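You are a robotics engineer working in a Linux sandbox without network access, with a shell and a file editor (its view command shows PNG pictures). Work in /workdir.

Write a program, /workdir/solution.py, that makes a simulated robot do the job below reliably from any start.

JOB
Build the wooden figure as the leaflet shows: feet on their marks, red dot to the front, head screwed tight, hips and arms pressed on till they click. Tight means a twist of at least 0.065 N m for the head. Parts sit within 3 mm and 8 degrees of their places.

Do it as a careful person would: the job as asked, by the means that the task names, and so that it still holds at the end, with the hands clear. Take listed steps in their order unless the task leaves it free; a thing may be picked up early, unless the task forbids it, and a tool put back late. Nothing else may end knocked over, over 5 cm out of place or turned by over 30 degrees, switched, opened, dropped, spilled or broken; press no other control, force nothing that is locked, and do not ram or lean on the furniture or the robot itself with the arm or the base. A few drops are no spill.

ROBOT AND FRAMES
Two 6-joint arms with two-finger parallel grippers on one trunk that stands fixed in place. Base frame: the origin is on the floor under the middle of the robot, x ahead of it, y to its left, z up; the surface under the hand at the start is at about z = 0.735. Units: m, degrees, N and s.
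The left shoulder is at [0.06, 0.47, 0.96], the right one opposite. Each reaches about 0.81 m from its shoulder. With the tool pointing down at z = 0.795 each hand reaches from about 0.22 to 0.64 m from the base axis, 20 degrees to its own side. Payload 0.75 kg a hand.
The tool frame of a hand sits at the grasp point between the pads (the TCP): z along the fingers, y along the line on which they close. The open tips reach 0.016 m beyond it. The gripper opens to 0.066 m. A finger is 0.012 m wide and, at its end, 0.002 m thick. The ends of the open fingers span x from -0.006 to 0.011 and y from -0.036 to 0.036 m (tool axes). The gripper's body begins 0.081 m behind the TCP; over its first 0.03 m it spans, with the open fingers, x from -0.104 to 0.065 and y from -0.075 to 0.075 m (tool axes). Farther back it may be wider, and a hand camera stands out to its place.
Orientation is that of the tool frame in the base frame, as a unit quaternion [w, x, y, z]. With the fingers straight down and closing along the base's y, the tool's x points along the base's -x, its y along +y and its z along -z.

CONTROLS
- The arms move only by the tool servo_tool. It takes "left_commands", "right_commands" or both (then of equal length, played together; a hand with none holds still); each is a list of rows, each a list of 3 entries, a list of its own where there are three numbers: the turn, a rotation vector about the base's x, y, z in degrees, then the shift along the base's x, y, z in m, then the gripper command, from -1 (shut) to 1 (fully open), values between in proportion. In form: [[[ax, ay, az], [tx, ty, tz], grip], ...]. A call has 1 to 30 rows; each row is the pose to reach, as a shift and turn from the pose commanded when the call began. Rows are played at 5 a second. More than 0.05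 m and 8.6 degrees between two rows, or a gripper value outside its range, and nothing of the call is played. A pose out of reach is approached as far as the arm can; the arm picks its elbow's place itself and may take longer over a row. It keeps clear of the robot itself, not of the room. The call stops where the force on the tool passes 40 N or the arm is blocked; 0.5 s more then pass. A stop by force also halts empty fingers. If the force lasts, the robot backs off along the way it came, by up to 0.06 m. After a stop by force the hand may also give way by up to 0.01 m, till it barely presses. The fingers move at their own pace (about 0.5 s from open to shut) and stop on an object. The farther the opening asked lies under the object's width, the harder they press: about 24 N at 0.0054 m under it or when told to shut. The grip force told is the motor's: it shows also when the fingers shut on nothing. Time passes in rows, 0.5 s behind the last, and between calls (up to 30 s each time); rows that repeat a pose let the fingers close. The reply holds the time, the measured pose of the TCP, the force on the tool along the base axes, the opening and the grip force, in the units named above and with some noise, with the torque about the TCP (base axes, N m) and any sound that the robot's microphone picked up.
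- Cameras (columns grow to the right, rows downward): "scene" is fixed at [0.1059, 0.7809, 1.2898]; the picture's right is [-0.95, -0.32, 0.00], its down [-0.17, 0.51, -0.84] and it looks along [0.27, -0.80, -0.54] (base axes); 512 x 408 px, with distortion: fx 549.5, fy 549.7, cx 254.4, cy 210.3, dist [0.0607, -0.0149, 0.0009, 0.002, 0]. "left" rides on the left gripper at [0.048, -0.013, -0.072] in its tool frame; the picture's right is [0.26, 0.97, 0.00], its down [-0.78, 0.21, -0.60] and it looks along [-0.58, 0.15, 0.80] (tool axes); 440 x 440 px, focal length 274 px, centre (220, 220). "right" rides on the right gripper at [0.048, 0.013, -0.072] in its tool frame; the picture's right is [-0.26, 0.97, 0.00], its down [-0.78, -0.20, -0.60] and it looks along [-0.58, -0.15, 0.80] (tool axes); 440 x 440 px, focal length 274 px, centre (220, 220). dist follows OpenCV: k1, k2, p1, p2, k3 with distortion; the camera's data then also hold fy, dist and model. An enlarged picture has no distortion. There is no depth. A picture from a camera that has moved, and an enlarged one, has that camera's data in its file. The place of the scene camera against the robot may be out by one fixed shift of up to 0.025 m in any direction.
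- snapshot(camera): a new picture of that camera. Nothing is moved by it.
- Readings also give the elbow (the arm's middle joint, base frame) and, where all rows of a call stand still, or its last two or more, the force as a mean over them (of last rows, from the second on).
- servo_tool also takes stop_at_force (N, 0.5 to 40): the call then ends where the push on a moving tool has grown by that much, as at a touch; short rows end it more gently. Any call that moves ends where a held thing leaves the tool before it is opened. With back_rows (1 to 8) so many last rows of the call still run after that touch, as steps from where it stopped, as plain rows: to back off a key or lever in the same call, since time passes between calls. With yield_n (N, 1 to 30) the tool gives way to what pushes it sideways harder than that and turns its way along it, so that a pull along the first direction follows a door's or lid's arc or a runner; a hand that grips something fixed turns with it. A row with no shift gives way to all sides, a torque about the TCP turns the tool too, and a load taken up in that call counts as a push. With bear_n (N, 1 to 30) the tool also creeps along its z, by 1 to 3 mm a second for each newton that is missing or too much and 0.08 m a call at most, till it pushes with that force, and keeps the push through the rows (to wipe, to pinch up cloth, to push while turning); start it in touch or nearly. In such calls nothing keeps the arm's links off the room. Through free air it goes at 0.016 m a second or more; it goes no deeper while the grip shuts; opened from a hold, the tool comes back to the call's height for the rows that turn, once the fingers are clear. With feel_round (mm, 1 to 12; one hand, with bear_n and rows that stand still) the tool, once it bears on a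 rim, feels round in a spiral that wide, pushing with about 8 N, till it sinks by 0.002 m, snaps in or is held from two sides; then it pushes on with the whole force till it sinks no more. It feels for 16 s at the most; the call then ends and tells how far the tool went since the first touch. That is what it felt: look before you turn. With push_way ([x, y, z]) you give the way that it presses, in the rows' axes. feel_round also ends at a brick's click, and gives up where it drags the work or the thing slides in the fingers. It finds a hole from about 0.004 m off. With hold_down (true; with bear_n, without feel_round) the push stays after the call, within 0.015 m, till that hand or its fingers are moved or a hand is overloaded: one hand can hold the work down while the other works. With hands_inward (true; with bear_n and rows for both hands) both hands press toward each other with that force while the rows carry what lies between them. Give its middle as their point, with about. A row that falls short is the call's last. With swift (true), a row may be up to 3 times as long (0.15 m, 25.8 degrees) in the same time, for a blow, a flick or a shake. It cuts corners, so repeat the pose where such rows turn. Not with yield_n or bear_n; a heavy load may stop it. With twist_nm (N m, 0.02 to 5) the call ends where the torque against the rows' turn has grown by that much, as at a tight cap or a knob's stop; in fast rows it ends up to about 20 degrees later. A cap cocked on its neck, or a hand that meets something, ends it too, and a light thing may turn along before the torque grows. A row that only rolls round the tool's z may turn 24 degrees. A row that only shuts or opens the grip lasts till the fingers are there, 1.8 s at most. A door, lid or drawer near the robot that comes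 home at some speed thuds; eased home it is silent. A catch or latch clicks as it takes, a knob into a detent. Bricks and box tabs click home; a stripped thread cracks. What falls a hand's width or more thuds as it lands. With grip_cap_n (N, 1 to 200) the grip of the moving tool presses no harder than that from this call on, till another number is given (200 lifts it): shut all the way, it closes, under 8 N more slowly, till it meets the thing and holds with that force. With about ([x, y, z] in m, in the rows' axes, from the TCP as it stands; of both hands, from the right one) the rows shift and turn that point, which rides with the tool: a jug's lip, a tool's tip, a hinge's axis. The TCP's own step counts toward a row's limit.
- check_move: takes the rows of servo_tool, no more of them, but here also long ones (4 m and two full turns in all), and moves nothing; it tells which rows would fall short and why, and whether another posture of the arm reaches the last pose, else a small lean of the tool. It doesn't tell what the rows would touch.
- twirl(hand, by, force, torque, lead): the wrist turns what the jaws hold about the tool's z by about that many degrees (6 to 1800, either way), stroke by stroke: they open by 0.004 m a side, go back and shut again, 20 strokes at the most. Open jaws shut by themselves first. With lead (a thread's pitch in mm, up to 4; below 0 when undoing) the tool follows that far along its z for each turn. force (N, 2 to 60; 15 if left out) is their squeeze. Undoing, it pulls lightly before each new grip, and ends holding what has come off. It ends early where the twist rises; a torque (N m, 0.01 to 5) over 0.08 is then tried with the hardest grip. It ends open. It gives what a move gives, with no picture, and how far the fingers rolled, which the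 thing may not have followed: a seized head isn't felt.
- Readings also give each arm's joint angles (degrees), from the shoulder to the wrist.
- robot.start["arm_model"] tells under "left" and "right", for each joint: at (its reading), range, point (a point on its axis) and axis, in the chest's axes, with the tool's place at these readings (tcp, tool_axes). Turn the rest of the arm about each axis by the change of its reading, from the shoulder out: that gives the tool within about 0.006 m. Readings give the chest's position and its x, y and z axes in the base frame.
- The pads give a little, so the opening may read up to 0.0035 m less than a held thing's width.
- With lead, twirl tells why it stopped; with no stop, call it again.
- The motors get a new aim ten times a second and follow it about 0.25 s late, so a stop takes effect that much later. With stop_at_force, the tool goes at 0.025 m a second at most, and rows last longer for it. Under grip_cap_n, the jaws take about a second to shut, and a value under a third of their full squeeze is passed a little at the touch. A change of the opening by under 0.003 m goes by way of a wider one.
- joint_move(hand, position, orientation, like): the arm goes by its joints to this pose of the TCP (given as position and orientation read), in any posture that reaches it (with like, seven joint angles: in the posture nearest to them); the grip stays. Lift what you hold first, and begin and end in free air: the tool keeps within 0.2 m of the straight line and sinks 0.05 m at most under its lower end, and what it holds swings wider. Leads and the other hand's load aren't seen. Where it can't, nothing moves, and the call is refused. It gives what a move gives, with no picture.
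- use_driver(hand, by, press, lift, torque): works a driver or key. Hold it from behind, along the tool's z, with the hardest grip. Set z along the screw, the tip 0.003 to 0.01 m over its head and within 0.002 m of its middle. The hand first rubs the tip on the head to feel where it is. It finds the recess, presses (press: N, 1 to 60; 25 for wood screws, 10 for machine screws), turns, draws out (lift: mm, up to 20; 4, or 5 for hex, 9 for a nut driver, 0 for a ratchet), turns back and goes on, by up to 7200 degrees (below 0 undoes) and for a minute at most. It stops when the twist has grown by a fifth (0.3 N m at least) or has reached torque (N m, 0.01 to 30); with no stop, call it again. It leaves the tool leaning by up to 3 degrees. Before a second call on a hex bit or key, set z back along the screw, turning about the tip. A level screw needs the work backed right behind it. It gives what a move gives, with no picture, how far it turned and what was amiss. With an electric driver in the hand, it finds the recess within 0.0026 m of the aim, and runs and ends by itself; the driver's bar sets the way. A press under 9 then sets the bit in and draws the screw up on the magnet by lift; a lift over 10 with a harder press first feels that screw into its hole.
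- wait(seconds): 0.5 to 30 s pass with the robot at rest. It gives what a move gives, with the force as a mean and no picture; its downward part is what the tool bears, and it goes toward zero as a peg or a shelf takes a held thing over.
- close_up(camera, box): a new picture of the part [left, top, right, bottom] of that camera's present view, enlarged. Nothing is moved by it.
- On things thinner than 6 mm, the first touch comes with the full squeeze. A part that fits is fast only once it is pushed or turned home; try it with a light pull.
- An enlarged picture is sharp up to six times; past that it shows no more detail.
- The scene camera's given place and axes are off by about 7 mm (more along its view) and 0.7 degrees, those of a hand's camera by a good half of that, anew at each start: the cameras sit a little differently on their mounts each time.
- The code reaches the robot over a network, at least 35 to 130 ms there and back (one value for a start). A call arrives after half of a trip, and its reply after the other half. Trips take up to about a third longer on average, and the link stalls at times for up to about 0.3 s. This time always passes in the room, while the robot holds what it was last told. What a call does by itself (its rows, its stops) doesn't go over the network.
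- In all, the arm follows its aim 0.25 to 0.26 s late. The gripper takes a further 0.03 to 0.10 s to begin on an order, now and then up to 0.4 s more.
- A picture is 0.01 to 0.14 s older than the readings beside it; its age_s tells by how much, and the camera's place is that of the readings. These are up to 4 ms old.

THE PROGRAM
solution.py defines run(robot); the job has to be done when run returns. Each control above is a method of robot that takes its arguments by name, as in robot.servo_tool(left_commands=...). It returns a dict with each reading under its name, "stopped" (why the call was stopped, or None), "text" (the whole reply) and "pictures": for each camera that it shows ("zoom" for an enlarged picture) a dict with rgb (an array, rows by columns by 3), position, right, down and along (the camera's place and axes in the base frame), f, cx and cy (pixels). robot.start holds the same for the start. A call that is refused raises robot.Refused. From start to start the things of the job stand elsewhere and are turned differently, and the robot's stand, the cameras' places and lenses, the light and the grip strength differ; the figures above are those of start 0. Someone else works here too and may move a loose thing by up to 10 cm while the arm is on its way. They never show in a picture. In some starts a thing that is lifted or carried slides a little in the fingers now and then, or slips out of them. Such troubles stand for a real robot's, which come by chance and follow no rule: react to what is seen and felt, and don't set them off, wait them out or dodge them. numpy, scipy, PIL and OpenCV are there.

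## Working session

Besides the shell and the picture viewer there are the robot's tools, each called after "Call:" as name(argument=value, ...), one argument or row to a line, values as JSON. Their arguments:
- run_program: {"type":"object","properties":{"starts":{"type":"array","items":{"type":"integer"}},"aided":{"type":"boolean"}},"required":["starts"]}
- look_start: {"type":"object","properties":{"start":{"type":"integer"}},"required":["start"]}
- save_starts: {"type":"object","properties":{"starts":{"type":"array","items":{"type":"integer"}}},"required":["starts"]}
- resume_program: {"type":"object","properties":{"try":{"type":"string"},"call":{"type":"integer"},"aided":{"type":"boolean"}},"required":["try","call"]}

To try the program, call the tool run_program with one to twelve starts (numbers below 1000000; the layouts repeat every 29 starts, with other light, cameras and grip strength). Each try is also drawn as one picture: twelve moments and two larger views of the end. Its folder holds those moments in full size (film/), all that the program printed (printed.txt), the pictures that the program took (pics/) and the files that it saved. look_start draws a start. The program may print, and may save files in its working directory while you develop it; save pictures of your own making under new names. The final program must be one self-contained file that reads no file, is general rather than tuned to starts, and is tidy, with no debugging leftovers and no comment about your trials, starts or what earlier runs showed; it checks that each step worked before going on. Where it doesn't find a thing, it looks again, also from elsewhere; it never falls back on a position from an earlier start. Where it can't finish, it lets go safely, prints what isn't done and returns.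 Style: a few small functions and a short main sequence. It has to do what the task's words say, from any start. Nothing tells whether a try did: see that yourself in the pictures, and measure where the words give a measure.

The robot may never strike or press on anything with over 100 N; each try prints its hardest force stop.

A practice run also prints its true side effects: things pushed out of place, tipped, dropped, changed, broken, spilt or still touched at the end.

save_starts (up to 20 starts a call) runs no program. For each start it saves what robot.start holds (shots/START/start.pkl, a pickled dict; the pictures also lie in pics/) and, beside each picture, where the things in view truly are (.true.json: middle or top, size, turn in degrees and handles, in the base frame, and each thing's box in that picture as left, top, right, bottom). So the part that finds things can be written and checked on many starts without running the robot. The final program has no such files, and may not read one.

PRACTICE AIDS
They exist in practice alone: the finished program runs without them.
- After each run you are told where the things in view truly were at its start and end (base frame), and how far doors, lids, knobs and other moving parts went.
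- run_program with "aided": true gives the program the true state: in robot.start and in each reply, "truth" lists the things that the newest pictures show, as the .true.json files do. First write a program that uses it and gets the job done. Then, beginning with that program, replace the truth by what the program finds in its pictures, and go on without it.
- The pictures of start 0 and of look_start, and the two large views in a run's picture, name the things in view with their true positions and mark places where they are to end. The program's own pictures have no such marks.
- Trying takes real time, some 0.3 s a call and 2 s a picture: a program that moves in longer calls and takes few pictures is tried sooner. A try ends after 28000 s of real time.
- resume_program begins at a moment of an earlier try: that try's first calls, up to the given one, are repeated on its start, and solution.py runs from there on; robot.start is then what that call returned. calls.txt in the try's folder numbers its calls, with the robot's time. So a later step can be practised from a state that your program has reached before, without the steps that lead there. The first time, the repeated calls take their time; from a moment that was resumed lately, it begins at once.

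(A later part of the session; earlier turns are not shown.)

Call:
run_program(
  starts=[100,108,129,137,54,44,62,47],
  aided=true,
)

```text
start 100: the program ran to its end; ended at 1262 s after 949 calls; force stops 3, the hardest at 40 N; side effects: none; picture: runs/030_start100/film.png
truly, at the start (base frame, m): figure base middle [0.542, 0.074, 0.807], turned 174.0 degrees; shin with foot middle [0.494, 0.222, 0.775], turned -27.0 degrees; thigh middle [0.349, 0.199, 0.763], turned 72.0 degrees; shin with foot middle [0.357, 0.153, 0.763], turned 176.0 degrees; thigh middle [0.538, 0.196, 0.775], turned -42.0 degrees; waist ball middle [0.662, 0.206, 0.742], turned 38.0 degrees; chest piece middle [0.412, 0.073, 0.756], turned 137.0 degrees; neck middle [0.376, -0.13, 0.74], turned 126.0 degrees; hips with spine middle [0.6, -0.054, 0.798], turned 27.0 degrees; head middle [0.529, -0.149, 0.764], turned -94.0 degrees; hanging arm middle [0.436, 0.216, 0.742], turned -173.0 degrees; waving arm middle [0.397, -0.044, 0.742], turned -126.0 degrees; trunk parts board middle [0.568, -0.101, 0.749], turned -94.0 degrees; leg parts board middle [0.56, 0.235, 0.751], turned -90.0 degrees; yellow t-shirt middle [0.552, 0.469, 0.761], its own corners (two of the hem, then the upper outer ends) [[0.57, 0.461, 0.736], [0.536, 0.519, 0.736], [0.514, 0.556, 0.74], [0.619, 0.396, 0.736]], the middle of its top edge [0.552, 0.584, 0.736], 24% lying open
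truly, at the end (base frame, m): figure base middle [0.362, 0.096, 0.807], turned -89.0 degrees; shin with foot middle [0.353, 0.109, 0.783], turned -88.0 degrees; thigh middle [0.362, 0.11, 0.839], turned 158.0 degrees; shin with foot middle [0.354, 0.083, 0.783], turned -90.0 degrees; thigh middle [0.362, 0.083, 0.839], turned -107.0 degrees; waist ball middle [0.362, 0.097, 0.902], turned -27.0 degrees; chest piece middle [0.362, 0.096, 0.93], turned -93.0 degrees; neck middle [0.363, 0.097, 0.957], turned 81.0 degrees; hips with spine middle [0.362, 0.096, 0.919], turned 93.0 degrees; head middle [0.362, 0.096, 0.979], turned 157.0 degrees; hanging arm middle [0.364, 0.144, 0.899], turned -90.0 degrees; waving arm middle [0.361, 0.026, 0.965], turned -89.0 degrees; yellow t-shirt middle [0.552, 0.469, 0.761], its own corners (two of the hem, then the upper outer ends) [[0.57, 0.461, 0.736], [0.536, 0.519, 0.736], [0.514, 0.556, 0.74], [0.619, 0.396, 0.736]], the middle of its top edge [0.552, 0.584, 0.736], 24% lying open
Setback: the base does not rest as it was put down
The figure is built.

start 108: the program ran to its end; ended at 1014 s after 754 calls; force stops 0; side effects: none; picture: runs/030_start108/film.png
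truly, at the start (base frame, m): figure base middle [0.474, 0.0, 0.807], turned -135.0 degrees; shin with foot middle [0.531, -0.151, 0.763], turned -129.0 degrees; thigh middle [0.637, 0.165, 0.763], turned 45.0 degrees; shin with foot middle [0.369, 0.039, 0.763], turned 62.0 degrees; thigh middle [0.524, -0.085, 0.763], turned -89.0 degrees; waist ball middle [0.407, -0.303, 0.742], turned -49.0 degrees; chest piece middle [0.494, -0.213, 0.756], turned -159.0 degrees; neck middle [0.58, -0.136, 0.74], turned -136.0 degrees; hips with spine middle [0.415, -0.182, 0.798], turned 37.0 degrees; head middle [0.337, -0.193, 0.764], turned 34.0 degrees; hanging arm middle [0.53, 0.154, 0.742], turned 131.0 degrees; waving arm middle [0.316, -0.054, 0.742], turned -156.0 degrees; trunk parts board middle [0.405, -0.175, 0.749], turned -135.0 degrees; leaflet middle [0.66, -0.243, 0.868], turned -135.0 degrees
truly, at the end (base frame, m): figure base middle [0.315, -0.036, 0.807], turned -105.0 degrees; shin with foot middle [0.31, -0.021, 0.783], turned -106.0 degrees; thigh middle [0.312, -0.049, 0.839], turned -36.0 degrees; shin with foot middle [0.304, -0.047, 0.783], turned -103.0 degrees; thigh middle [0.318, -0.023, 0.839], turned -50.0 degrees; waist ball middle [0.315, -0.036, 0.902], turned 100.0 degrees; chest piece middle [0.315, -0.036, 0.93], turned -105.0 degrees; neck middle [0.315, -0.036, 0.957], turned -103.0 degrees; hips with spine middle [0.315, -0.036, 0.919], turned 76.0 degrees; head middle [0.315, -0.036, 0.979], turned -149.0 degrees; hanging arm middle [0.327, 0.01, 0.899], turned -100.0 degrees; waving arm middle [0.3, -0.106, 0.965], turned -100.0 degrees; trunk parts board middle [0.405, -0.174, 0.749], turned -135.0 degrees
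The figure is built.

start 129: the program ran to its end; ended at 1422 s after 912 calls; force stops 2, the hardest at 40 N; side effects: lf shin1 on the floor; lf arm up on the floor; picture: runs/030_start129/film.png
truly, at the start (base frame, m): figure base middle [0.542, 0.074, 0.807], turned 174.0 degrees; shin with foot middle [0.494, 0.222, 0.775], turned -26.0 degrees; thigh middle [0.349, 0.199, 0.763], turned 72.0 degrees; shin with foot middle [0.357, 0.153, 0.763], turned 176.0 degrees; thigh middle [0.538, 0.196, 0.775], turned -42.0 degrees; waist ball middle [0.662, 0.206, 0.742], turned 38.0 degrees; chest piece middle [0.412, 0.073, 0.756], turned 137.0 degrees; neck middle [0.376, -0.13, 0.74], turned 126.0 degrees; hips with spine middle [0.6, -0.054, 0.798], turned 27.0 degrees; head middle [0.529, -0.149, 0.764], turned -94.0 degrees; hanging arm middle [0.436, 0.216, 0.742], turned -173.0 degrees; waving arm middle [0.397, -0.044, 0.742], turned -126.0 degrees; leg parts board middle [0.56, 0.235, 0.751], turned -90.0 degrees; yellow t-shirt middle [0.552, 0.469, 0.761], its own corners (two of the hem, then the upper outer ends) [[0.57, 0.461, 0.736], [0.536, 0.52, 0.736], [0.514, 0.556, 0.74], [0.618, 0.396, 0.736]], the middle of its top edge [0.552, 0.584, 0.736], 24% lying open; trunk parts board middle [0.568, -0.101, 0.749], turned -94.0 degrees
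truly, at the end (base frame, m): figure base middle [0.369, 0.071, 0.807], turned -89.0 degrees; shin with foot middle [0.36, 0.083, 0.783], turned -90.0 degrees; thigh middle [0.349, 0.199, 0.763], turned 72.0 degrees; shin with foot middle [0.247, 0.086, 0.008], turned 98.0 degrees; thigh middle [0.538, 0.196, 0.775], turned -42.0 degrees; waist ball middle [0.662, 0.206, 0.742], turned 38.0 degrees; chest piece middle [0.434, -0.08, 0.761], turned -117.0 degrees; neck middle [0.376, -0.13, 0.74], turned 126.0 degrees; hips with spine middle [0.6, -0.054, 0.798], turned 27.0 degrees; head middle [0.529, -0.149, 0.764], turned -94.0 degrees; hanging arm middle [0.436, 0.216, 0.742], turned -173.0 degrees; waving arm middle [0.269, -0.115, 0.007], turned -156.0 degrees; trunk parts board middle [0.568, -0.101, 0.749], turned -94.0 degrees; yellow t-shirt middle [0.552, 0.469, 0.761], its own corners (two of the hem, then the upper outer ends) [[0.57, 0.461, 0.736], [0.536, 0.52, 0.736], [0.514, 0.556, 0.74], [0.618, 0.396, 0.736]], the middle of its top edge [0.552, 0.584, 0.736], 24% lying open
Setback: the left hand was stopped: stopped in row 25 (left hand): the held thing left the tool; the commanded pose is now the measured one
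Setback: the base does not rest as it was put down
Setback: the shin is nowhere to be seen
Setback: the shin is nowhere to be seen
Setback: the shin is nowhere to be seen
CAPPED

start 137: the program ran to its end; ended at 966 s after 752 calls; force stops 0; side effects: none; picture: runs/030_start137/film.png
truly, at the start (base frame, m): figure base middle [0.474, 0.0, 0.807], turned -135.0 degrees; shin with foot middle [0.531, -0.151, 0.763], turned -129.0 degrees; thigh middle [0.637, 0.165, 0.763], turned 45.0 degrees; shin with foot middle [0.369, 0.039, 0.763], turned 62.0 degrees; thigh middle [0.524, -0.086, 0.763], turned -89.0 degrees; waist ball middle [0.407, -0.303, 0.742], turned -49.0 degrees; chest piece middle [0.494, -0.213, 0.756], turned -159.0 degrees; neck middle [0.58, -0.136, 0.74], turned -136.0 degrees; hips with spine middle [0.415, -0.182, 0.798], turned 37.0 degrees; head middle [0.337, -0.193, 0.764], turned 34.0 degrees; hanging arm middle [0.53, 0.154, 0.742], turned 131.0 degrees; waving arm middle [0.316, -0.054, 0.742], turned -156.0 degrees; trunk parts board middle [0.405, -0.175, 0.749], turned -135.0 degrees; leaflet middle [0.66, -0.243, 0.868], turned -135.0 degrees; leg parts board middle [0.633, 0.053, 0.751], turned -135.0 degrees
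truly, at the end (base frame, m): figure base middle [0.315, -0.034, 0.807], turned -105.0 degrees; shin with foot middle [0.31, -0.019, 0.783], turned -104.0 degrees; thigh middle [0.312, -0.046, 0.839], turned -35.0 degrees; shin with foot middle [0.303, -0.045, 0.783], turned -104.0 degrees; thigh middle [0.318, -0.021, 0.839], turned -48.0 degrees; waist ball middle [0.316, -0.034, 0.902], turned 68.0 degrees; chest piece middle [0.316, -0.034, 0.93], turned -104.0 degrees; neck middle [0.316, -0.034, 0.957], turned -148.0 degrees; hips with spine middle [0.315, -0.034, 0.919], turned 76.0 degrees; head middle [0.315, -0.034, 0.979], turned -155.0 degrees; hanging arm middle [0.327, 0.013, 0.899], turned -101.0 degrees; waving arm middle [0.3, -0.103, 0.965], turned -102.0 degrees; trunk parts board middle [0.405, -0.175, 0.749], turned -135.0 degrees
The figure is built.

start 54: the program ran to its end; ended at 1238 s after 880 calls; force stops 0; side effects: none; picture: runs/030_start54/film.png
truly, at the start (base frame, m): figure base middle [0.361, 0.029, 0.807], turned -1.0 degrees; shin with foot middle [0.481, 0.095, 0.763], turned -84.0 degrees; thigh middle [0.551, 0.209, 0.763], turned -17.0 degrees; shin with foot middle [0.47, 0.047, 0.763], turned 27.0 degrees; thigh middle [0.47, 0.153, 0.775], turned 60.0 degrees; waist ball middle [0.237, -0.017, 0.742], turned -94.0 degrees; chest piece middle [0.525, -0.07, 0.768], turned -36.0 degrees; neck middle [0.554, -0.215, 0.74], turned -178.0 degrees; hips with spine middle [0.359, -0.22, 0.786], turned 133.0 degrees; head middle [0.434, -0.143, 0.764], turned 46.0 degrees; hanging arm middle [0.314, 0.199, 0.742], turned -151.0 degrees; waving arm middle [0.302, -0.108, 0.742], turned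 -113.0 degrees; trunk parts board middle [0.46, -0.137, 0.749], turned -90.0 degrees; leg parts board middle [0.453, 0.195, 0.751], turned -85.0 degrees
truly, at the end (base frame, m): figure base middle [0.342, 0.042, 0.807], turned -89.0 degrees; shin with foot middle [0.333, 0.055, 0.783], turned -88.0 degrees; thigh middle [0.342, 0.029, 0.839], turned -87.0 degrees; shin with foot middle [0.333, 0.029, 0.783], turned -89.0 degrees; thigh middle [0.341, 0.056, 0.839], turned 32.0 degrees; waist ball middle [0.342, 0.043, 0.902], turned -5.0 degrees; chest piece middle [0.342, 0.043, 0.93], turned -88.0 degrees; neck middle [0.343, 0.042, 0.957], turned -135.0 degrees; hips with spine middle [0.342, 0.042, 0.919], turned 92.0 degrees; head middle [0.342, 0.042, 0.979], turned -13.0 degrees; hanging arm middle [0.34, 0.09, 0.899], turned -86.0 degrees; waving arm middle [0.343, -0.028, 0.965], turned -90.0 degrees; yellow t-shirt middle [0.452, 0.419, 0.761], its own corners (two of the hem, then the upper outer ends) [[0.47, 0.411, 0.736], [0.436, 0.47, 0.736], [0.414, 0.506, 0.74], [0.518, 0.346, 0.736]], the middle of its top edge [0.452, 0.534, 0.736], 24% lying open; leg parts board middle [0.453, 0.195, 0.751], turned -85.0 degrees; trunk parts board middle [0.46, -0.137, 0.749], turned -90.0 degrees
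Setback: the base does not rest as it was put down
The figure is built.

start 44: the program ran to its end; ended at 1651 s after 1213 calls; force stops 0; side effects: none; picture: runs/030_start44/film.png
truly, at the start (base frame, m): figure base middle [0.433, -0.027, 0.807], turned 5.0 degrees; shin with foot middle [0.54, 0.231, 0.763], turned 5.0 degrees; thigh middle [0.55, 0.104, 0.775], turned -115.0 degrees; shin with foot middle [0.613, 0.205, 0.763], turned -70.0 degrees; thigh middle [0.597, -0.019, 0.763], turned 127.0 degrees; waist ball middle [0.652, -0.183, 0.742], turned 109.0 degrees; chest piece middle [0.584, -0.223, 0.768], turned -49.0 degrees; neck middle [0.343, -0.142, 0.74], turned 156.0 degrees; hips with spine middle [0.604, 0.031, 0.786], turned -12.0 degrees; head middle [0.506, -0.246, 0.764], turned -90.0 degrees; hanging arm middle [0.454, 0.114, 0.742], turned -171.0 degrees; waving arm middle [0.427, -0.194, 0.742], turned -127.0 degrees; leg parts board middle [0.59, 0.131, 0.751], turned -88.0 degrees; trunk parts board middle [0.56, -0.187, 0.749], turned -90.0 degrees; yellow t-shirt middle [0.552, 0.369, 0.761], its own corners (two of the hem, then the upper outer ends) [[0.57, 0.361, 0.736], [0.536, 0.419, 0.736], [0.514, 0.456, 0.74], [0.619, 0.296, 0.736]], the middle of its top edge [0.552, 0.484, 0.736], 24% lying open
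truly, at the end (base frame, m): figure base middle [0.372, 0.096, 0.807], turned -78.0 degrees; shin with foot middle [0.367, 0.081, 0.783], turned -76.0 degrees; thigh middle [0.369, 0.109, 0.839], turned -128.0 degrees; shin with foot middle [0.361, 0.106, 0.783], turned -78.0 degrees; thigh middle [0.376, 0.083, 0.839], turned 177.0 degrees; waist ball middle [0.373, 0.096, 0.902], turned -175.0 degrees; chest piece middle [0.373, 0.096, 0.93], turned -76.0 degrees; neck middle [0.373, 0.096, 0.957], turned 97.0 degrees; hips with spine middle [0.372, 0.096, 0.919], turned -77.0 degrees; head middle [0.372, 0.096, 0.979], turned 70.0 degrees; hanging arm middle [0.362, 0.142, 0.899], turned -78.0 degrees; waving arm middle [0.39, 0.027, 0.965], turned -76.0 degrees; yellow t-shirt middle [0.552, 0.369, 0.761], its own corners (two of the hem, then the upper outer ends) [[0.57, 0.361, 0.736], [0.536, 0.419, 0.736], [0.514, 0.456, 0.74], [0.619, 0.296, 0.736]], the middle of its top edge [0.552, 0.484, 0.736], 24% lying open
Setback: the base does not rest as it was put down
Setback: there is no way to bring the waist to the figure
Setback: the waist is not where it was
Setback: the fingers did not get hold of the head
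The figure is built.

start 62: the program ran to its end; ended at 1093 s after 795 calls; force stops 0; side effects: none; picture: runs/030_start62/film.png
truly, at the start (base frame, m): figure base middle [0.501, 0.085, 0.807], turned 88.0 degrees; shin with foot middle [0.569, 0.266, 0.743], turned 9.0 degrees; shin with foot middle [0.292, 0.138, 0.763], turned 152.0 degrees; thigh middle [0.402, 0.047, 0.763], turned 162.0 degrees; waist ball middle [0.4, 0.129, 0.742], turned -10.0 degrees; chest piece middle [0.337, 0.051, 0.756], turned 81.0 degrees; neck middle [0.347, -0.161, 0.74], turned -40.0 degrees; hips with spine middle [0.511, -0.124, 0.798], turned -87.0 degrees; head middle [0.419, -0.127, 0.764], turned -170.0 degrees; hanging arm middle [0.308, 0.27, 0.742], turned -173.0 degrees; waving arm middle [0.323, -0.078, 0.742], turned -132.0 degrees; trunk parts board middle [0.469, -0.084, 0.749], turned -87.0 degrees; leg parts board middle [0.45, 0.231, 0.751], turned -88.0 degrees; leaflet middle [0.689, 0.047, 0.868], turned -89.0 degrees
truly, at the end (base frame, m): figure base middle [0.318, 0.05, 0.807], turned -79.0 degrees; shin with foot middle [0.312, 0.037, 0.783], turned -79.0 degrees; thigh middle [0.315, 0.063, 0.839], turned -132.0 degrees; shin with foot middle [0.306, 0.062, 0.783], turned -82.0 degrees; thigh middle [0.32, 0.038, 0.839], turned -163.0 degrees; waist ball middle [0.318, 0.05, 0.902], turned 23.0 degrees; chest piece middle [0.318, 0.05, 0.93], turned -79.0 degrees; neck middle [0.318, 0.051, 0.957], turned 76.0 degrees; hips with spine middle [0.318, 0.05, 0.919], turned -79.0 degrees; head middle [0.318, 0.05, 0.979], turned -33.0 degrees; hanging arm middle [0.309, 0.097, 0.899], turned -81.0 degrees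; waving arm middle [0.332, -0.019, 0.965], turned -78.0 degrees; yellow t-shirt middle [0.452, 0.469, 0.761], its own corners (two of the hem, then the upper outer ends) [[0.47, 0.461, 0.736], [0.436, 0.519, 0.736], [0.414, 0.556, 0.74], [0.519, 0.396, 0.736]], the middle of its top edge [0.452, 0.584, 0.736], 24% lying open; leg parts board middle [0.45, 0.231, 0.751], turned -88.0 degrees
The figure is built.

start 47: the program ran to its end; ended at 1264 s after 915 calls; force stops 0; side effects: none; picture: runs/030_start47/film.png
truly, at the start (base frame, m): figure base middle [0.469, 0.085, 0.807], turned -169.0 degrees; shin with foot middle [0.262, 0.084, 0.763], turned -131.0 degrees; thigh middle [0.416, 0.303, 0.763], turned -119.0 degrees; shin with foot middle [0.541, 0.284, 0.763], turned -56.0 degrees; thigh middle [0.474, 0.201, 0.775], turned -112.0 degrees; waist ball middle [0.265, 0.032, 0.742], turned 130.0 degrees; chest piece middle [0.483, -0.044, 0.768], turned -9.0 degrees; neck middle [0.354, 0.112, 0.74], turned -148.0 degrees; hips with spine middle [0.586, -0.116, 0.781], turned 73.0 degrees; head middle [0.441, -0.102, 0.764], turned 28.0 degrees; hanging arm middle [0.304, 0.205, 0.742], turned 171.0 degrees; waving arm middle [0.291, -0.096, 0.742], turned -117.0 degrees; leg parts board middle [0.452, 0.227, 0.751], turned -92.0 degrees; trunk parts board middle [0.46, -0.087, 0.749], turned -90.0 degrees; yellow t-shirt middle [0.452, 0.469, 0.761], its own corners (two of the hem, then the upper outer ends) [[0.47, 0.461, 0.736], [0.436, 0.52, 0.736], [0.414, 0.556, 0.74], [0.518, 0.396, 0.736]], the middle of its top edge [0.452, 0.584, 0.736], 24% lying open; leaflet middle [0.679, 0.021, 0.868], turned -90.0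 degrees
truly, at the end (base frame, m): figure base middle [0.356, 0.06, 0.807], turned -88.0 degrees; shin with foot middle [0.347, 0.047, 0.783], turned -89.0 degrees; thigh middle [0.355, 0.047, 0.839], turned 115.0 degrees; shin with foot middle [0.346, 0.073, 0.783], turned -86.0 degrees; thigh middle [0.355, 0.073, 0.839], turned -137.0 degrees; waist ball middle [0.356, 0.061, 0.902], turned 75.0 degrees; chest piece middle [0.356, 0.06, 0.93], turned -87.0 degrees; neck middle [0.356, 0.06, 0.957], turned 75.0 degrees; hips with spine middle [0.356, 0.06, 0.919], turned 91.0 degrees; head middle [0.356, 0.06, 0.979], turned -106.0 degrees; hanging arm middle [0.353, 0.108, 0.899], turned -85.0 degrees; waving arm middle [0.359, -0.01, 0.965], turned -87.0 degrees; yellow t-shirt middle [0.452, 0.469, 0.761], its own corners (two of the hem, then the upper outer ends) [[0.47, 0.461, 0.736], [0.436, 0.52, 0.736], [0.414, 0.556, 0.74], [0.518, 0.396, 0.736]], the middle of its top edge [0.452, 0.584, 0.736], 24% lying open; leg parts board middle [0.452, 0.227, 0.751], turned -92.0 degrees
Setback: the fingers did not get hold of the hips
The figure is built.
```

```bash
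cd /workdir && ls && ls runs | tail -20 && wc -l src/*.py
```

```text
__pycache__
bak
build.py
dev
dev0.py
kin.py
montage.py
pics
runs
shots
showlog.py
solution.py
src
start0
tmp
tools_truth.py
027_start48
027_start50
027_start52
028_start42
029_start29
029_start30
029_start32
029_start34
029_start41
029_start71
029_start79
029_start81
030_start100
030_start108
030_start129
030_start137
030_start44
030_start47
030_start54
030_start62
   143 src/a_geometry.py
   134 src/b_shapes.py
   249 src/c_vision.py
   173 src/d_hand.py
   267 src/e_world.py
   180 src/f_calibrate.py
   105 src/g_survey.py
   253 src/g_xidentify.py
   305 src/h_plan.py
   378 src/i_handle.py
    90 src/j_main.py
  2277 total
```

```bash
cd /workdir && cat src/i_handle.py
```

```text
# ---------------------------------------------------------------- picking parts up and putting them on

TIGHT = 0.125
COARSE, FINE = [0.008, 0.006, 0.004, 0.003, 0.002], [0.003, 0.002, 0.0012, 0.0007, 0.0005]


def turns_of(name):
    """Turns about its upright axis that leave a part as it is."""
    return spin(2, rad(ALL_ROUND if name in ROUND else [0, 180] if name == "hips" else [0]))


def refind(world, hand, thing, reaches):
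    """Corrects the pose of a loose part from a close look; tells how much of its outline was found."""
    view = hand.look(thing.middle, 0.022 + norm(thing.skin - thing.middle, axis=1).max())
    tilt, height = (0.04, 0.002) if hand.other.held else (0.008, 0.0007)
    return refine(world, [view], thing, [tilt, tilt, 0.06, 0.004, 0.004, height], reaches)


def grasp(world, plan):
    """Closes the fingers on a part, after closer and closer looks at it."""
    hand, thing, world.handled = plan.hand, plan.thing, plan.thing
    set_opening(world, hand, plan.width + SPARE)
    travel(world, hand, backed(thing.pose @ plan.grasp, APPROACH), 0.003)
    if refind(world, hand, thing, COARSE + FINE[2:]) < 0.36 and not hand.other.held:
        raise Trouble(f"the {thing.name} is not where it was")
    hand.settle(backed(thing.pose @ plan.grasp, 0.018), 0.002, 2)
    refind(world, hand, thing, FINE)
    hand.line(backed(thing.pose @ plan.grasp, 0.002), 0.008)
    hand.settle(thing.pose @ plan.grasp, 0.001)
    hand.open_to(0)
    if not -0.0045 < hand.opening - plan.width < 0.003:
        raise Trouble(f"the fingers did not get hold of the {thing.name}")
    hand.held, hand.hold = thing, inv(hand.tool) @ thing.pose @ plan.grasp @ inv(plan.held)
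    hand.hold[1, 3] = inv(plan.held)[1, 3]


def pick(world, plan):
    """Takes a part, lifts it unless it is on the figure, and passes it on if so planned; gives the last plan."""
    hand, thing = plan.hand, plan.thing
    travel_home(world, hand.other)
    grasp(world, plan)
    if not world.holds(thing.name, thing.pose):
        lifted = raised(hand.tool, 0.03)
        hand.line(lifted, 0.008)
        hand.settle(lifted, 0.006)
    if plan.then:
        travel(world, hand, plan.goal @ inv(hand.hold), 0.002)
        origin, thing.pose = thing.pose, hand.tool @ hand.hold
        try:
            grasp(world, plan.then)
            let_go(hand)
            travel_home(world, hand)
        finally:
            thing.pose = origin
    return plan.then or plan


def let_go(hand):
    if hand.held:
        hand.held.pose, hand.held = hand.tool @ hand.hold, None
    hand.open_to(hand.opening + 0.009)
    hand.line(backed(hand.tool, 0.045))


def set_down(world, hand, goal):
    """Puts the held thing on the table at the goal pose."""
    thing, tool = hand.held, goal @ inv(hand.hold)
    travel(world, hand, raised(tool, 0.02), 0.002)
    hand.settle(raised(tool, 0.004), 0.0015, 2)
    hand.line(raised(tool, -0.002 if thing.name == "base" else 0), 0.003)
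    let_go(hand)
    thing.pose = placed(goal, np.r_[thing.pose[:2, 3], goal[2, 3]])


def put_away(world, hand):
    """Sets the held thing down where it came from or at a free spot; failing that, right below the hand."""
    thing = hand.held
    goals = np.concatenate([thing.pose[None]] + (resting_poses(world, thing) if thing.name != "base" else []))
    score = place_merit(world, hand, thing, goals @ inv(hand.hold), np.full(len(goals), hand.opening + 0.003), 0.01)
    for goal in goals[np.argsort(0.02 * np.arange(len(goals)) - score - goals[:, 2, 2])[:3]]:
        with suppress(Trouble):
            hand.line(raised(hand.tool, 0.012))
            set_down(world, hand, goal)
        if not hand.held:
            return
    load = apply(hand.tool, np.vstack([load_of(thing, hand.hold), BALLS[:, :3]]))
    drops = np.arange(0, 0.4, 0.002)
    blocked = world.room([thing]).distance(load - drops[:, None, None] * UP).min(1) < 0.002
    with suppress(Trouble):
        hand.line(raised(hand.tool, -drops[blocked.argmax()]), 0.004, touching=True)
    let_go(hand)


def empty_hands(world, hands):
    """Lets go safely of whatever the hands hold."""
    for hand in sorted(hands, key=lambda hand: hand.held is not None):
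        if hand.held and hand.opening > 0.0015 and not world.holds(hand.held.name, hand.tool @ hand.hold):
            put_away(world, hand)
        elif hand.held or hand.grip == -1:
            let_go(hand)


def move_over(world, plans):
    """Carries out the best of the plans to put a thing elsewhere on the table; tells whether there was one."""
    plan = best_of(world, plans)
    if plan:
        pick(world, plan)
        set_down(world, plan.hand, plan.goal)
        if refind(world, plan.hand, plan.thing, COARSE + FINE[2:]) < 0.42:
            raise Trouble(f"the {plan.thing.name} does not rest as it was put down")
    return plan is not None


def shift_base(world, hands):
    """Takes the bare base by its rods and sets it where both hands work well, facing the robot."""
    base, parts, ground = Thing("base", world.base), world.loose, world.ground
    world.base, world.loose = None, parts + [base]
    try:
        site = base_site(world, base)
        if norm(site - base.pose[:3, 3]) > 0:
            world.ground = np.where(norm((MAP - site)[..., :2], axis=2) < 0.095, np.nan, ground)
            for part in itertools.compress(parts, in_the_way(parts, site)):
                move_over(world, relay_plans(world, hands, part, partial(standing_plans, world, hands)))
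        rim = cKDTree(base.skin)
        for _ in range(3):
            if not move_over(world, base_plans(world, hands, base, site)):
                break
            parts = [part for part in parts if rim.query(part.skin)[0].min() > 0.004]
    finally:
        with suppress(Trouble):
            empty_hands(world, hands)
        world.base, world.loose, world.ground = settled(base.pose), parts, ground


def make_way(world, hands, thing):
    """Moves the nearest of a part's neighbours elsewhere; tells whether one could be moved."""
    others = sorted(world.loose, key=lambda other: norm(other.middle - thing.middle))[1:]
    return any(move_over(world, relay_plans(world, hands, other, partial(standing_plans, world, hands)))
               for other in others if norm(other.middle - thing.middle) < 0.17)


def fetch(world, hands, step):
    """Takes a part with a grasp that serves for the step: at once, from the other hand, or after moving things over."""
    things = [thing for thing in world.loose if thing.name == step.name]
    if not things:
        raise Trouble(f"the {step.name} is nowhere to be seen")
    placed_on = [thing for thing in things if world.holds(thing.name, thing.pose)]
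    goals = world.seat(step) @ turns_of(step.name)
    if placed_on:
        things, goals = placed_on, goals[[norm(turn_of(goals @ inv(placed_on[0].pose)), axis=1).argmin()]]
    direct, handed = (partial(planner, world, hands, goals=goals, step=step) for planner in (plans_for, handover_plans))
    for _ in range(5):
        for planner in [direct] if placed_on else [direct, handed]:
            plan = best_of(world, [plan for thing in things for plan in planner(thing)])
            if plan:
                return pick(world, plan)
        moved = not placed_on and any(move_over(world, relay_plans(world, hands, thing, onward))
                                      for onward in (direct, partial(standing_plans, world, hands)) for thing in things)
        if not moved and not (world.setbacks and make_way(world, hands, things[0])):
            break
    raise Trouble(f"there is no way to bring the {step.name} to the figure")


class Fitting:
    """Puts the part in one hand onto the figure, while the other hand's camera watches from the side."""

    def __init__(self, world, plan, step):
        self.world, self.hand, self.thing, self.step = world, plan.hand, plan.thing, step
        self.turn, self.slide = inv(world.seat(step)) @ plan.goal, step.slide / 1000
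        self.bias, self.post, self.views = np.zeros(6), None, []
        self.shunned = [step.place[0] * world.base[:3, 0]] if step.name.endswith("arm") else []

    def tool_at(self, height):
        """The tool pose that holds the part in line, at a height above its seat."""
        return self.world.seat(self.step) @ shift(0, 0, height) @ self.turn @ inv(self.hand.hold)

    def miss(self):
        """Where the part is, as a turn and shift from its seat in the seat's axes."""
        return gap(self.turn, inv(self.world.seat(self.step)) @ self.hand.tool @ self.hand.hold)

    def measure(self, windows, reaches, yaw_spread=0.02):
        """Fits part and figure to pictures of the windows (hand, point, radius); gives the share found of each."""
        world, hand = self.world, self.hand
        self.views = views = [looker.look(point, radius) for looker, point, radius in windows]
        part, pivot = hand.tool @ hand.hold, shift(*windows[0][1])
        around = [(BACKGROUND[thing.name], thing.pose) for thing in world.loose if thing is not self.thing]

        def base(x):
            return nudge(pivot, x[:6]) @ inv(pivot) @ world.base

        def scene(x):
            things = [(self.thing.shape, nudge(part, x[6:12]))] + world.bodies(base(x), x[18:]) + around
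            return [view.bodies(things, nudge(view.camera, x[12:18] * (looker is not hand)))
                    for view, (looker, _, _) in zip(views, windows)]

        spread = np.r_[0.004, 0.004, yaw_spread, 0.003, 0.003, 0.002, np.repeat([0.05, 0.002, 0.004, 0.002], 3), SLACK]
        result = fit(views, scene, spread, reaches, np.r_[np.zeros(12), self.bias, world.slack])
        world.base, world.slack = base(result.x), result.x[18:]
        hand.hold, self.bias = inv(hand.tool) @ nudge(part, result.x[6:12]), result.x[12:18]
        for view in views[1:]:
            view.camera = nudge(view.camera, self.bias)
        if self.thing.name in ROUND:
            self.turn = spin(2, heading((inv(world.seat(self.step)) @ hand.tool @ hand.hold)[:, 0]))
        support = np.array(result.support)
        return share(support[:, 0]), share(support[:, 1:2 + len(world.done)].reshape(-1, 2))

    def close_look(self, reaches=FINE):
        hand, name = self.hand, self.thing.name
        point = (hand.tool @ hand.hold)[:3, 3] + (-0.005 if name.endswith("arm") else 0.008) * UP
        windows = [(looker, point, 0.035 if name in ("neck", "waist") else 0.05) for looker in (hand, hand.other)]
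        if name.endswith("arm"):
            windows = [(hand, point - 0.025 * UP, 0.07), (hand.other, point, 0.025),
                       (hand.other, apply(self.world.base, 0.18 * UP), 0.07)]
        return self.measure(windows, reaches, 0.02 if self.step.support == "base" else 0.002)

    def faces_front(self):
        """Whether the last pictures show the part's toe or red dot where it is taken to be; if not, notes where."""
        part, turn = Thing(self.thing.name, self.hand.tool @ self.hand.hold), 0.0
        if part.name == "shin":
            others = [thing for thing in self.world.figure + self.world.loose if thing is not self.thing]
            turn = toe_turn(self.views, part, others)
        elif part.name == "chest" and dot_balance(self.views, part) < -0.6:
            turn = np.pi
        if abs(turn) < rad(12):
            return True
        self.hand.hold = self.hand.hold @ spin(2, turn)
        return False

    def look_at_marks(self):
        """Takes the base's turn from its marks alone, since the parts on it have play."""
        world = self.world
        marks, parts = apply(world.base, np.array([0, 0.009, 0])), world.background()[1:]
        views = [looker.look(marks, 0.04) for looker in (self.hand, self.hand.other)]

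        def scene(x):
            things = [(SHAPES["base"][:2], world.base @ spin(2, x[0]))] + parts
            return shifted_scene(views, things, x[1:])

        result = fit(views, scene, [0.03] + [0.002] * 4, FINE)
        if share([support[0] for support in result.support]) > 0.5:
            world.base = world.base @ spin(2, result.x[0])

    def watch(self):
        """Brings the other hand to a new post, and takes the measure of the figure and the part."""
        world, hand, seated = self.world, self.hand, self.tool_at(0)
        passes = np.array([hand.tool, self.tool_at(self.slide / 2), seated, backed(seated, 0.045)])
        tip = min(world.tip(self.step), (hand.tool @ hand.hold)[:3, 3], key=lambda point: point[2])
        self.post = observer_post(world, hand, passes, tip, self.shunned)
        self.shunned.append((self.post @ hand.other.mount)[:3, 3] - tip)
        travel(world, hand.other, self.post, 0.01)
        centre = (world.tip(self.step) + world.base[:3, 3]) / 2
        windows = [(looker, centre + 0.01 * UP, 0.07 + 0.7 * (centre[2] - DISC)) for looker in (hand, hand.other)]
        if self.measure(windows, COARSE)[1] < 0.3:
            raise Trouble("the figure is not where it should be")
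        if self.step.support != "base":
            self.look_at_marks()
        found, _ = self.close_look()
        if not self.faces_front() or found < 0.3:
            raise Trouble(f"the {self.thing.name} is not in the fingers as it should be")

    def follow(self):
        """Takes a close look; a part that is no longer in the fingers as it was is lifted clear of the tip."""
        if self.close_look()[0] < 0.3 and self.close_look(COARSE + FINE[2:])[0] < 0.4:
            self.hand.line(raised(self.hand.tool, self.slide + 0.016 - self.miss()[5]), 0.006)
            raise Trouble(f"the {self.thing.name} has slipped in the fingers")

    def probe(self, offset):
        """Lowers the part, so many mm off along the watching camera's line of sight; tells whether the tip went in."""
        hand, aside = self.hand, shift(*unit(self.shunned[-1] * [1, 1, 0]) * offset / 1000)
        self.follow()
        hand.settle(aside @ self.tool_at(self.slide + 0.003), 0.0008, 3)
        hand.line(aside @ self.tool_at(self.slide - 0.007), 0.003, touching=True)
        self.follow()
        depth, off_line = self.slide - self.miss()[5], norm(self.miss()[3:5])
        if depth > 0.0015 and off_line < (0.0024 if depth < 0.004 else 0.004):
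            return True
        hand.line(raised(hand.tool, max(0.007, depth + 0.004)))
        return False

    def engage(self):
        """Brings the part over the tip and onto it; after a few misses it is watched from elsewhere."""
        confirm_base(self.world, self.hand.other)
        for offsets in ((0, 0, 1.3, -1.3), (0, 0, -1.3, 1.3), (0, 1.3, -1.3, 2.3, -2.3)):
            travel(self.world, self.hand, self.tool_at(self.slide + 0.016), 0.003)
            self.watch()
            self.hand.settle(self.tool_at(self.slide + 0.006), 0.0015, 2)
            if any(map(self.probe, offsets)):
                return
        raise Trouble(f"the {self.thing.name} does not go on")

    def lower(self, height):
        """Slides the part down to a height above its seat, in stages.

        Where it sticks, it is lined up anew and pushed a little farther; a round part that keeps sticking
        is left to slide the last bit by itself.
        """
        jams = 0
        while jams < 10:
            stage = max(self.miss()[5] - 0.025, height)
            self.hand.line(self.tool_at(stage - 0.002 * min(jams, 4)), 0.006, touching=True)
            if self.miss()[5] > max(stage, 0) + 0.005:
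                self.hand.line(self.tool_at(self.miss()[5] + 0.003))
                self.follow()
                self.hand.settle(self.tool_at(self.miss()[5]), 0.0008, 2)
                jams += 1
                if self.thing.name in SLIDING and jams > 1 and self.miss()[5] < min(0.025, self.slide - 0.008):
                    return
            elif stage == height:
                return
        raise Trouble(f"the {self.thing.name} does not slide down")

    def press(self):
        """Pushes the part down harder and harder, keeping it in line, till it has clicked."""
        lead = np.zeros(6)
        for depth in np.arange(0.003, 0.04, 0.004):
            self.hand.line(nudge(self.tool_at(-depth), lead), 0.004, touching=True)
            if self.hand.rig.clicks > self.world.clicks:
                return self.hand.line(self.tool_at(0))
            lead[:5] += 0.7 * gap(self.hand.tool, self.tool_at(0))[:5]
        raise Trouble(f"the {self.thing.name} does not click")

    def check(self, leeway):
        """Looks whether the part, now let go, sits in its place and is turned by no more than the leeway."""
        travel(self.world, self.hand.other, self.post, 0.01)
        if self.thing.name in SLIDING:
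            self.thing.pose = self.world.seat(self.step) @ self.turn
        self.hand.hold = inv(self.hand.tool) @ self.thing.pose
        found, _ = self.close_look(COARSE[2:3] + FINE)
        self.thing.pose, miss = self.hand.tool @ self.hand.hold, self.miss()
        if found < 0.3 or not self.world.holds(self.thing.name, self.thing.pose) or not self.faces_front():
            raise Trouble(f"the {self.thing.name} is not on the figure as it should be")
        return norm(miss[3:]) < 0.0028 and abs(miss[2]) < leeway


def swept_by(hand):
    """Joint angles that the last joint passes in a whole stroke."""
    return np.c_[np.tile(hand.q[:5], (12, 1)), rad(np.arange(-165, 180, 30))]


def steady(world, hand):
    """Takes hold of the figure by its hips, clear of the other hand's strokes."""
    hips, grasps = world.figure[5], grasps_of("hips", "steady")
    room = Room([world.room().tree.data, arm_skin(hand.other, swept_by(hand.other), 0.04)])
    tools = hips.pose @ grasps.tool
    paths = np.stack([backed(tools, back) for back in (0, 0.02, APPROACH + 0.01)], 1)
    score = merit(hand, room, paths, grasps.width + SPARE) - grasps.penalty - abs(lean_of(tools) - 70) / 60
    if score.max() == -np.inf:
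        raise Trouble("the hips cannot be held")
    grasp, width = grasps.tool[score.argmax()], grasps.width[score.argmax()]
    set_opening(world, hand, width + SPARE)
    travel(world, hand, backed(hips.pose @ grasp, APPROACH + 0.01), 0.003)
    hand.line(backed(hips.pose @ grasp, 0.002), 0.008)
    hand.settle(hips.pose @ grasp, 0.001)
    hand.open_to(0)
    if abs(hand.opening - width) > 0.006:
        raise Trouble("the fingers did not get hold of the hips")


def screw_on(world, hand):
    """Turns the head in long strokes till a fresh grip can no longer turn it with the tightening twist."""
    grip, width = raised(hand.tool, -0.003), hand.opening
    steady(world, hand.other)
    trial = False
    for _ in range(16):
        angle, step = (rad(40), 4) if trial else (rad(160) - hand.q[5], 18)
        firm = "torque" in (hand.roll(angle, step, twist_nm=TIGHT)["stopped"] or "")
        if firm and trial:
            return
        trial = firm
        hand.open_to(width + 0.013)
        hand.roll(rad(-150) - hand.q[5], 23)
        hand.settle(grip @ spin(2, heading((inv(grip) @ hand.tool)[:, 0])), 0.0025, 2)
        hand.open_to(0)
        if abs(hand.opening - width) > 0.004:
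            raise Trouble("the head is not between the fingers")
    raise Trouble("the head does not get tight")
```

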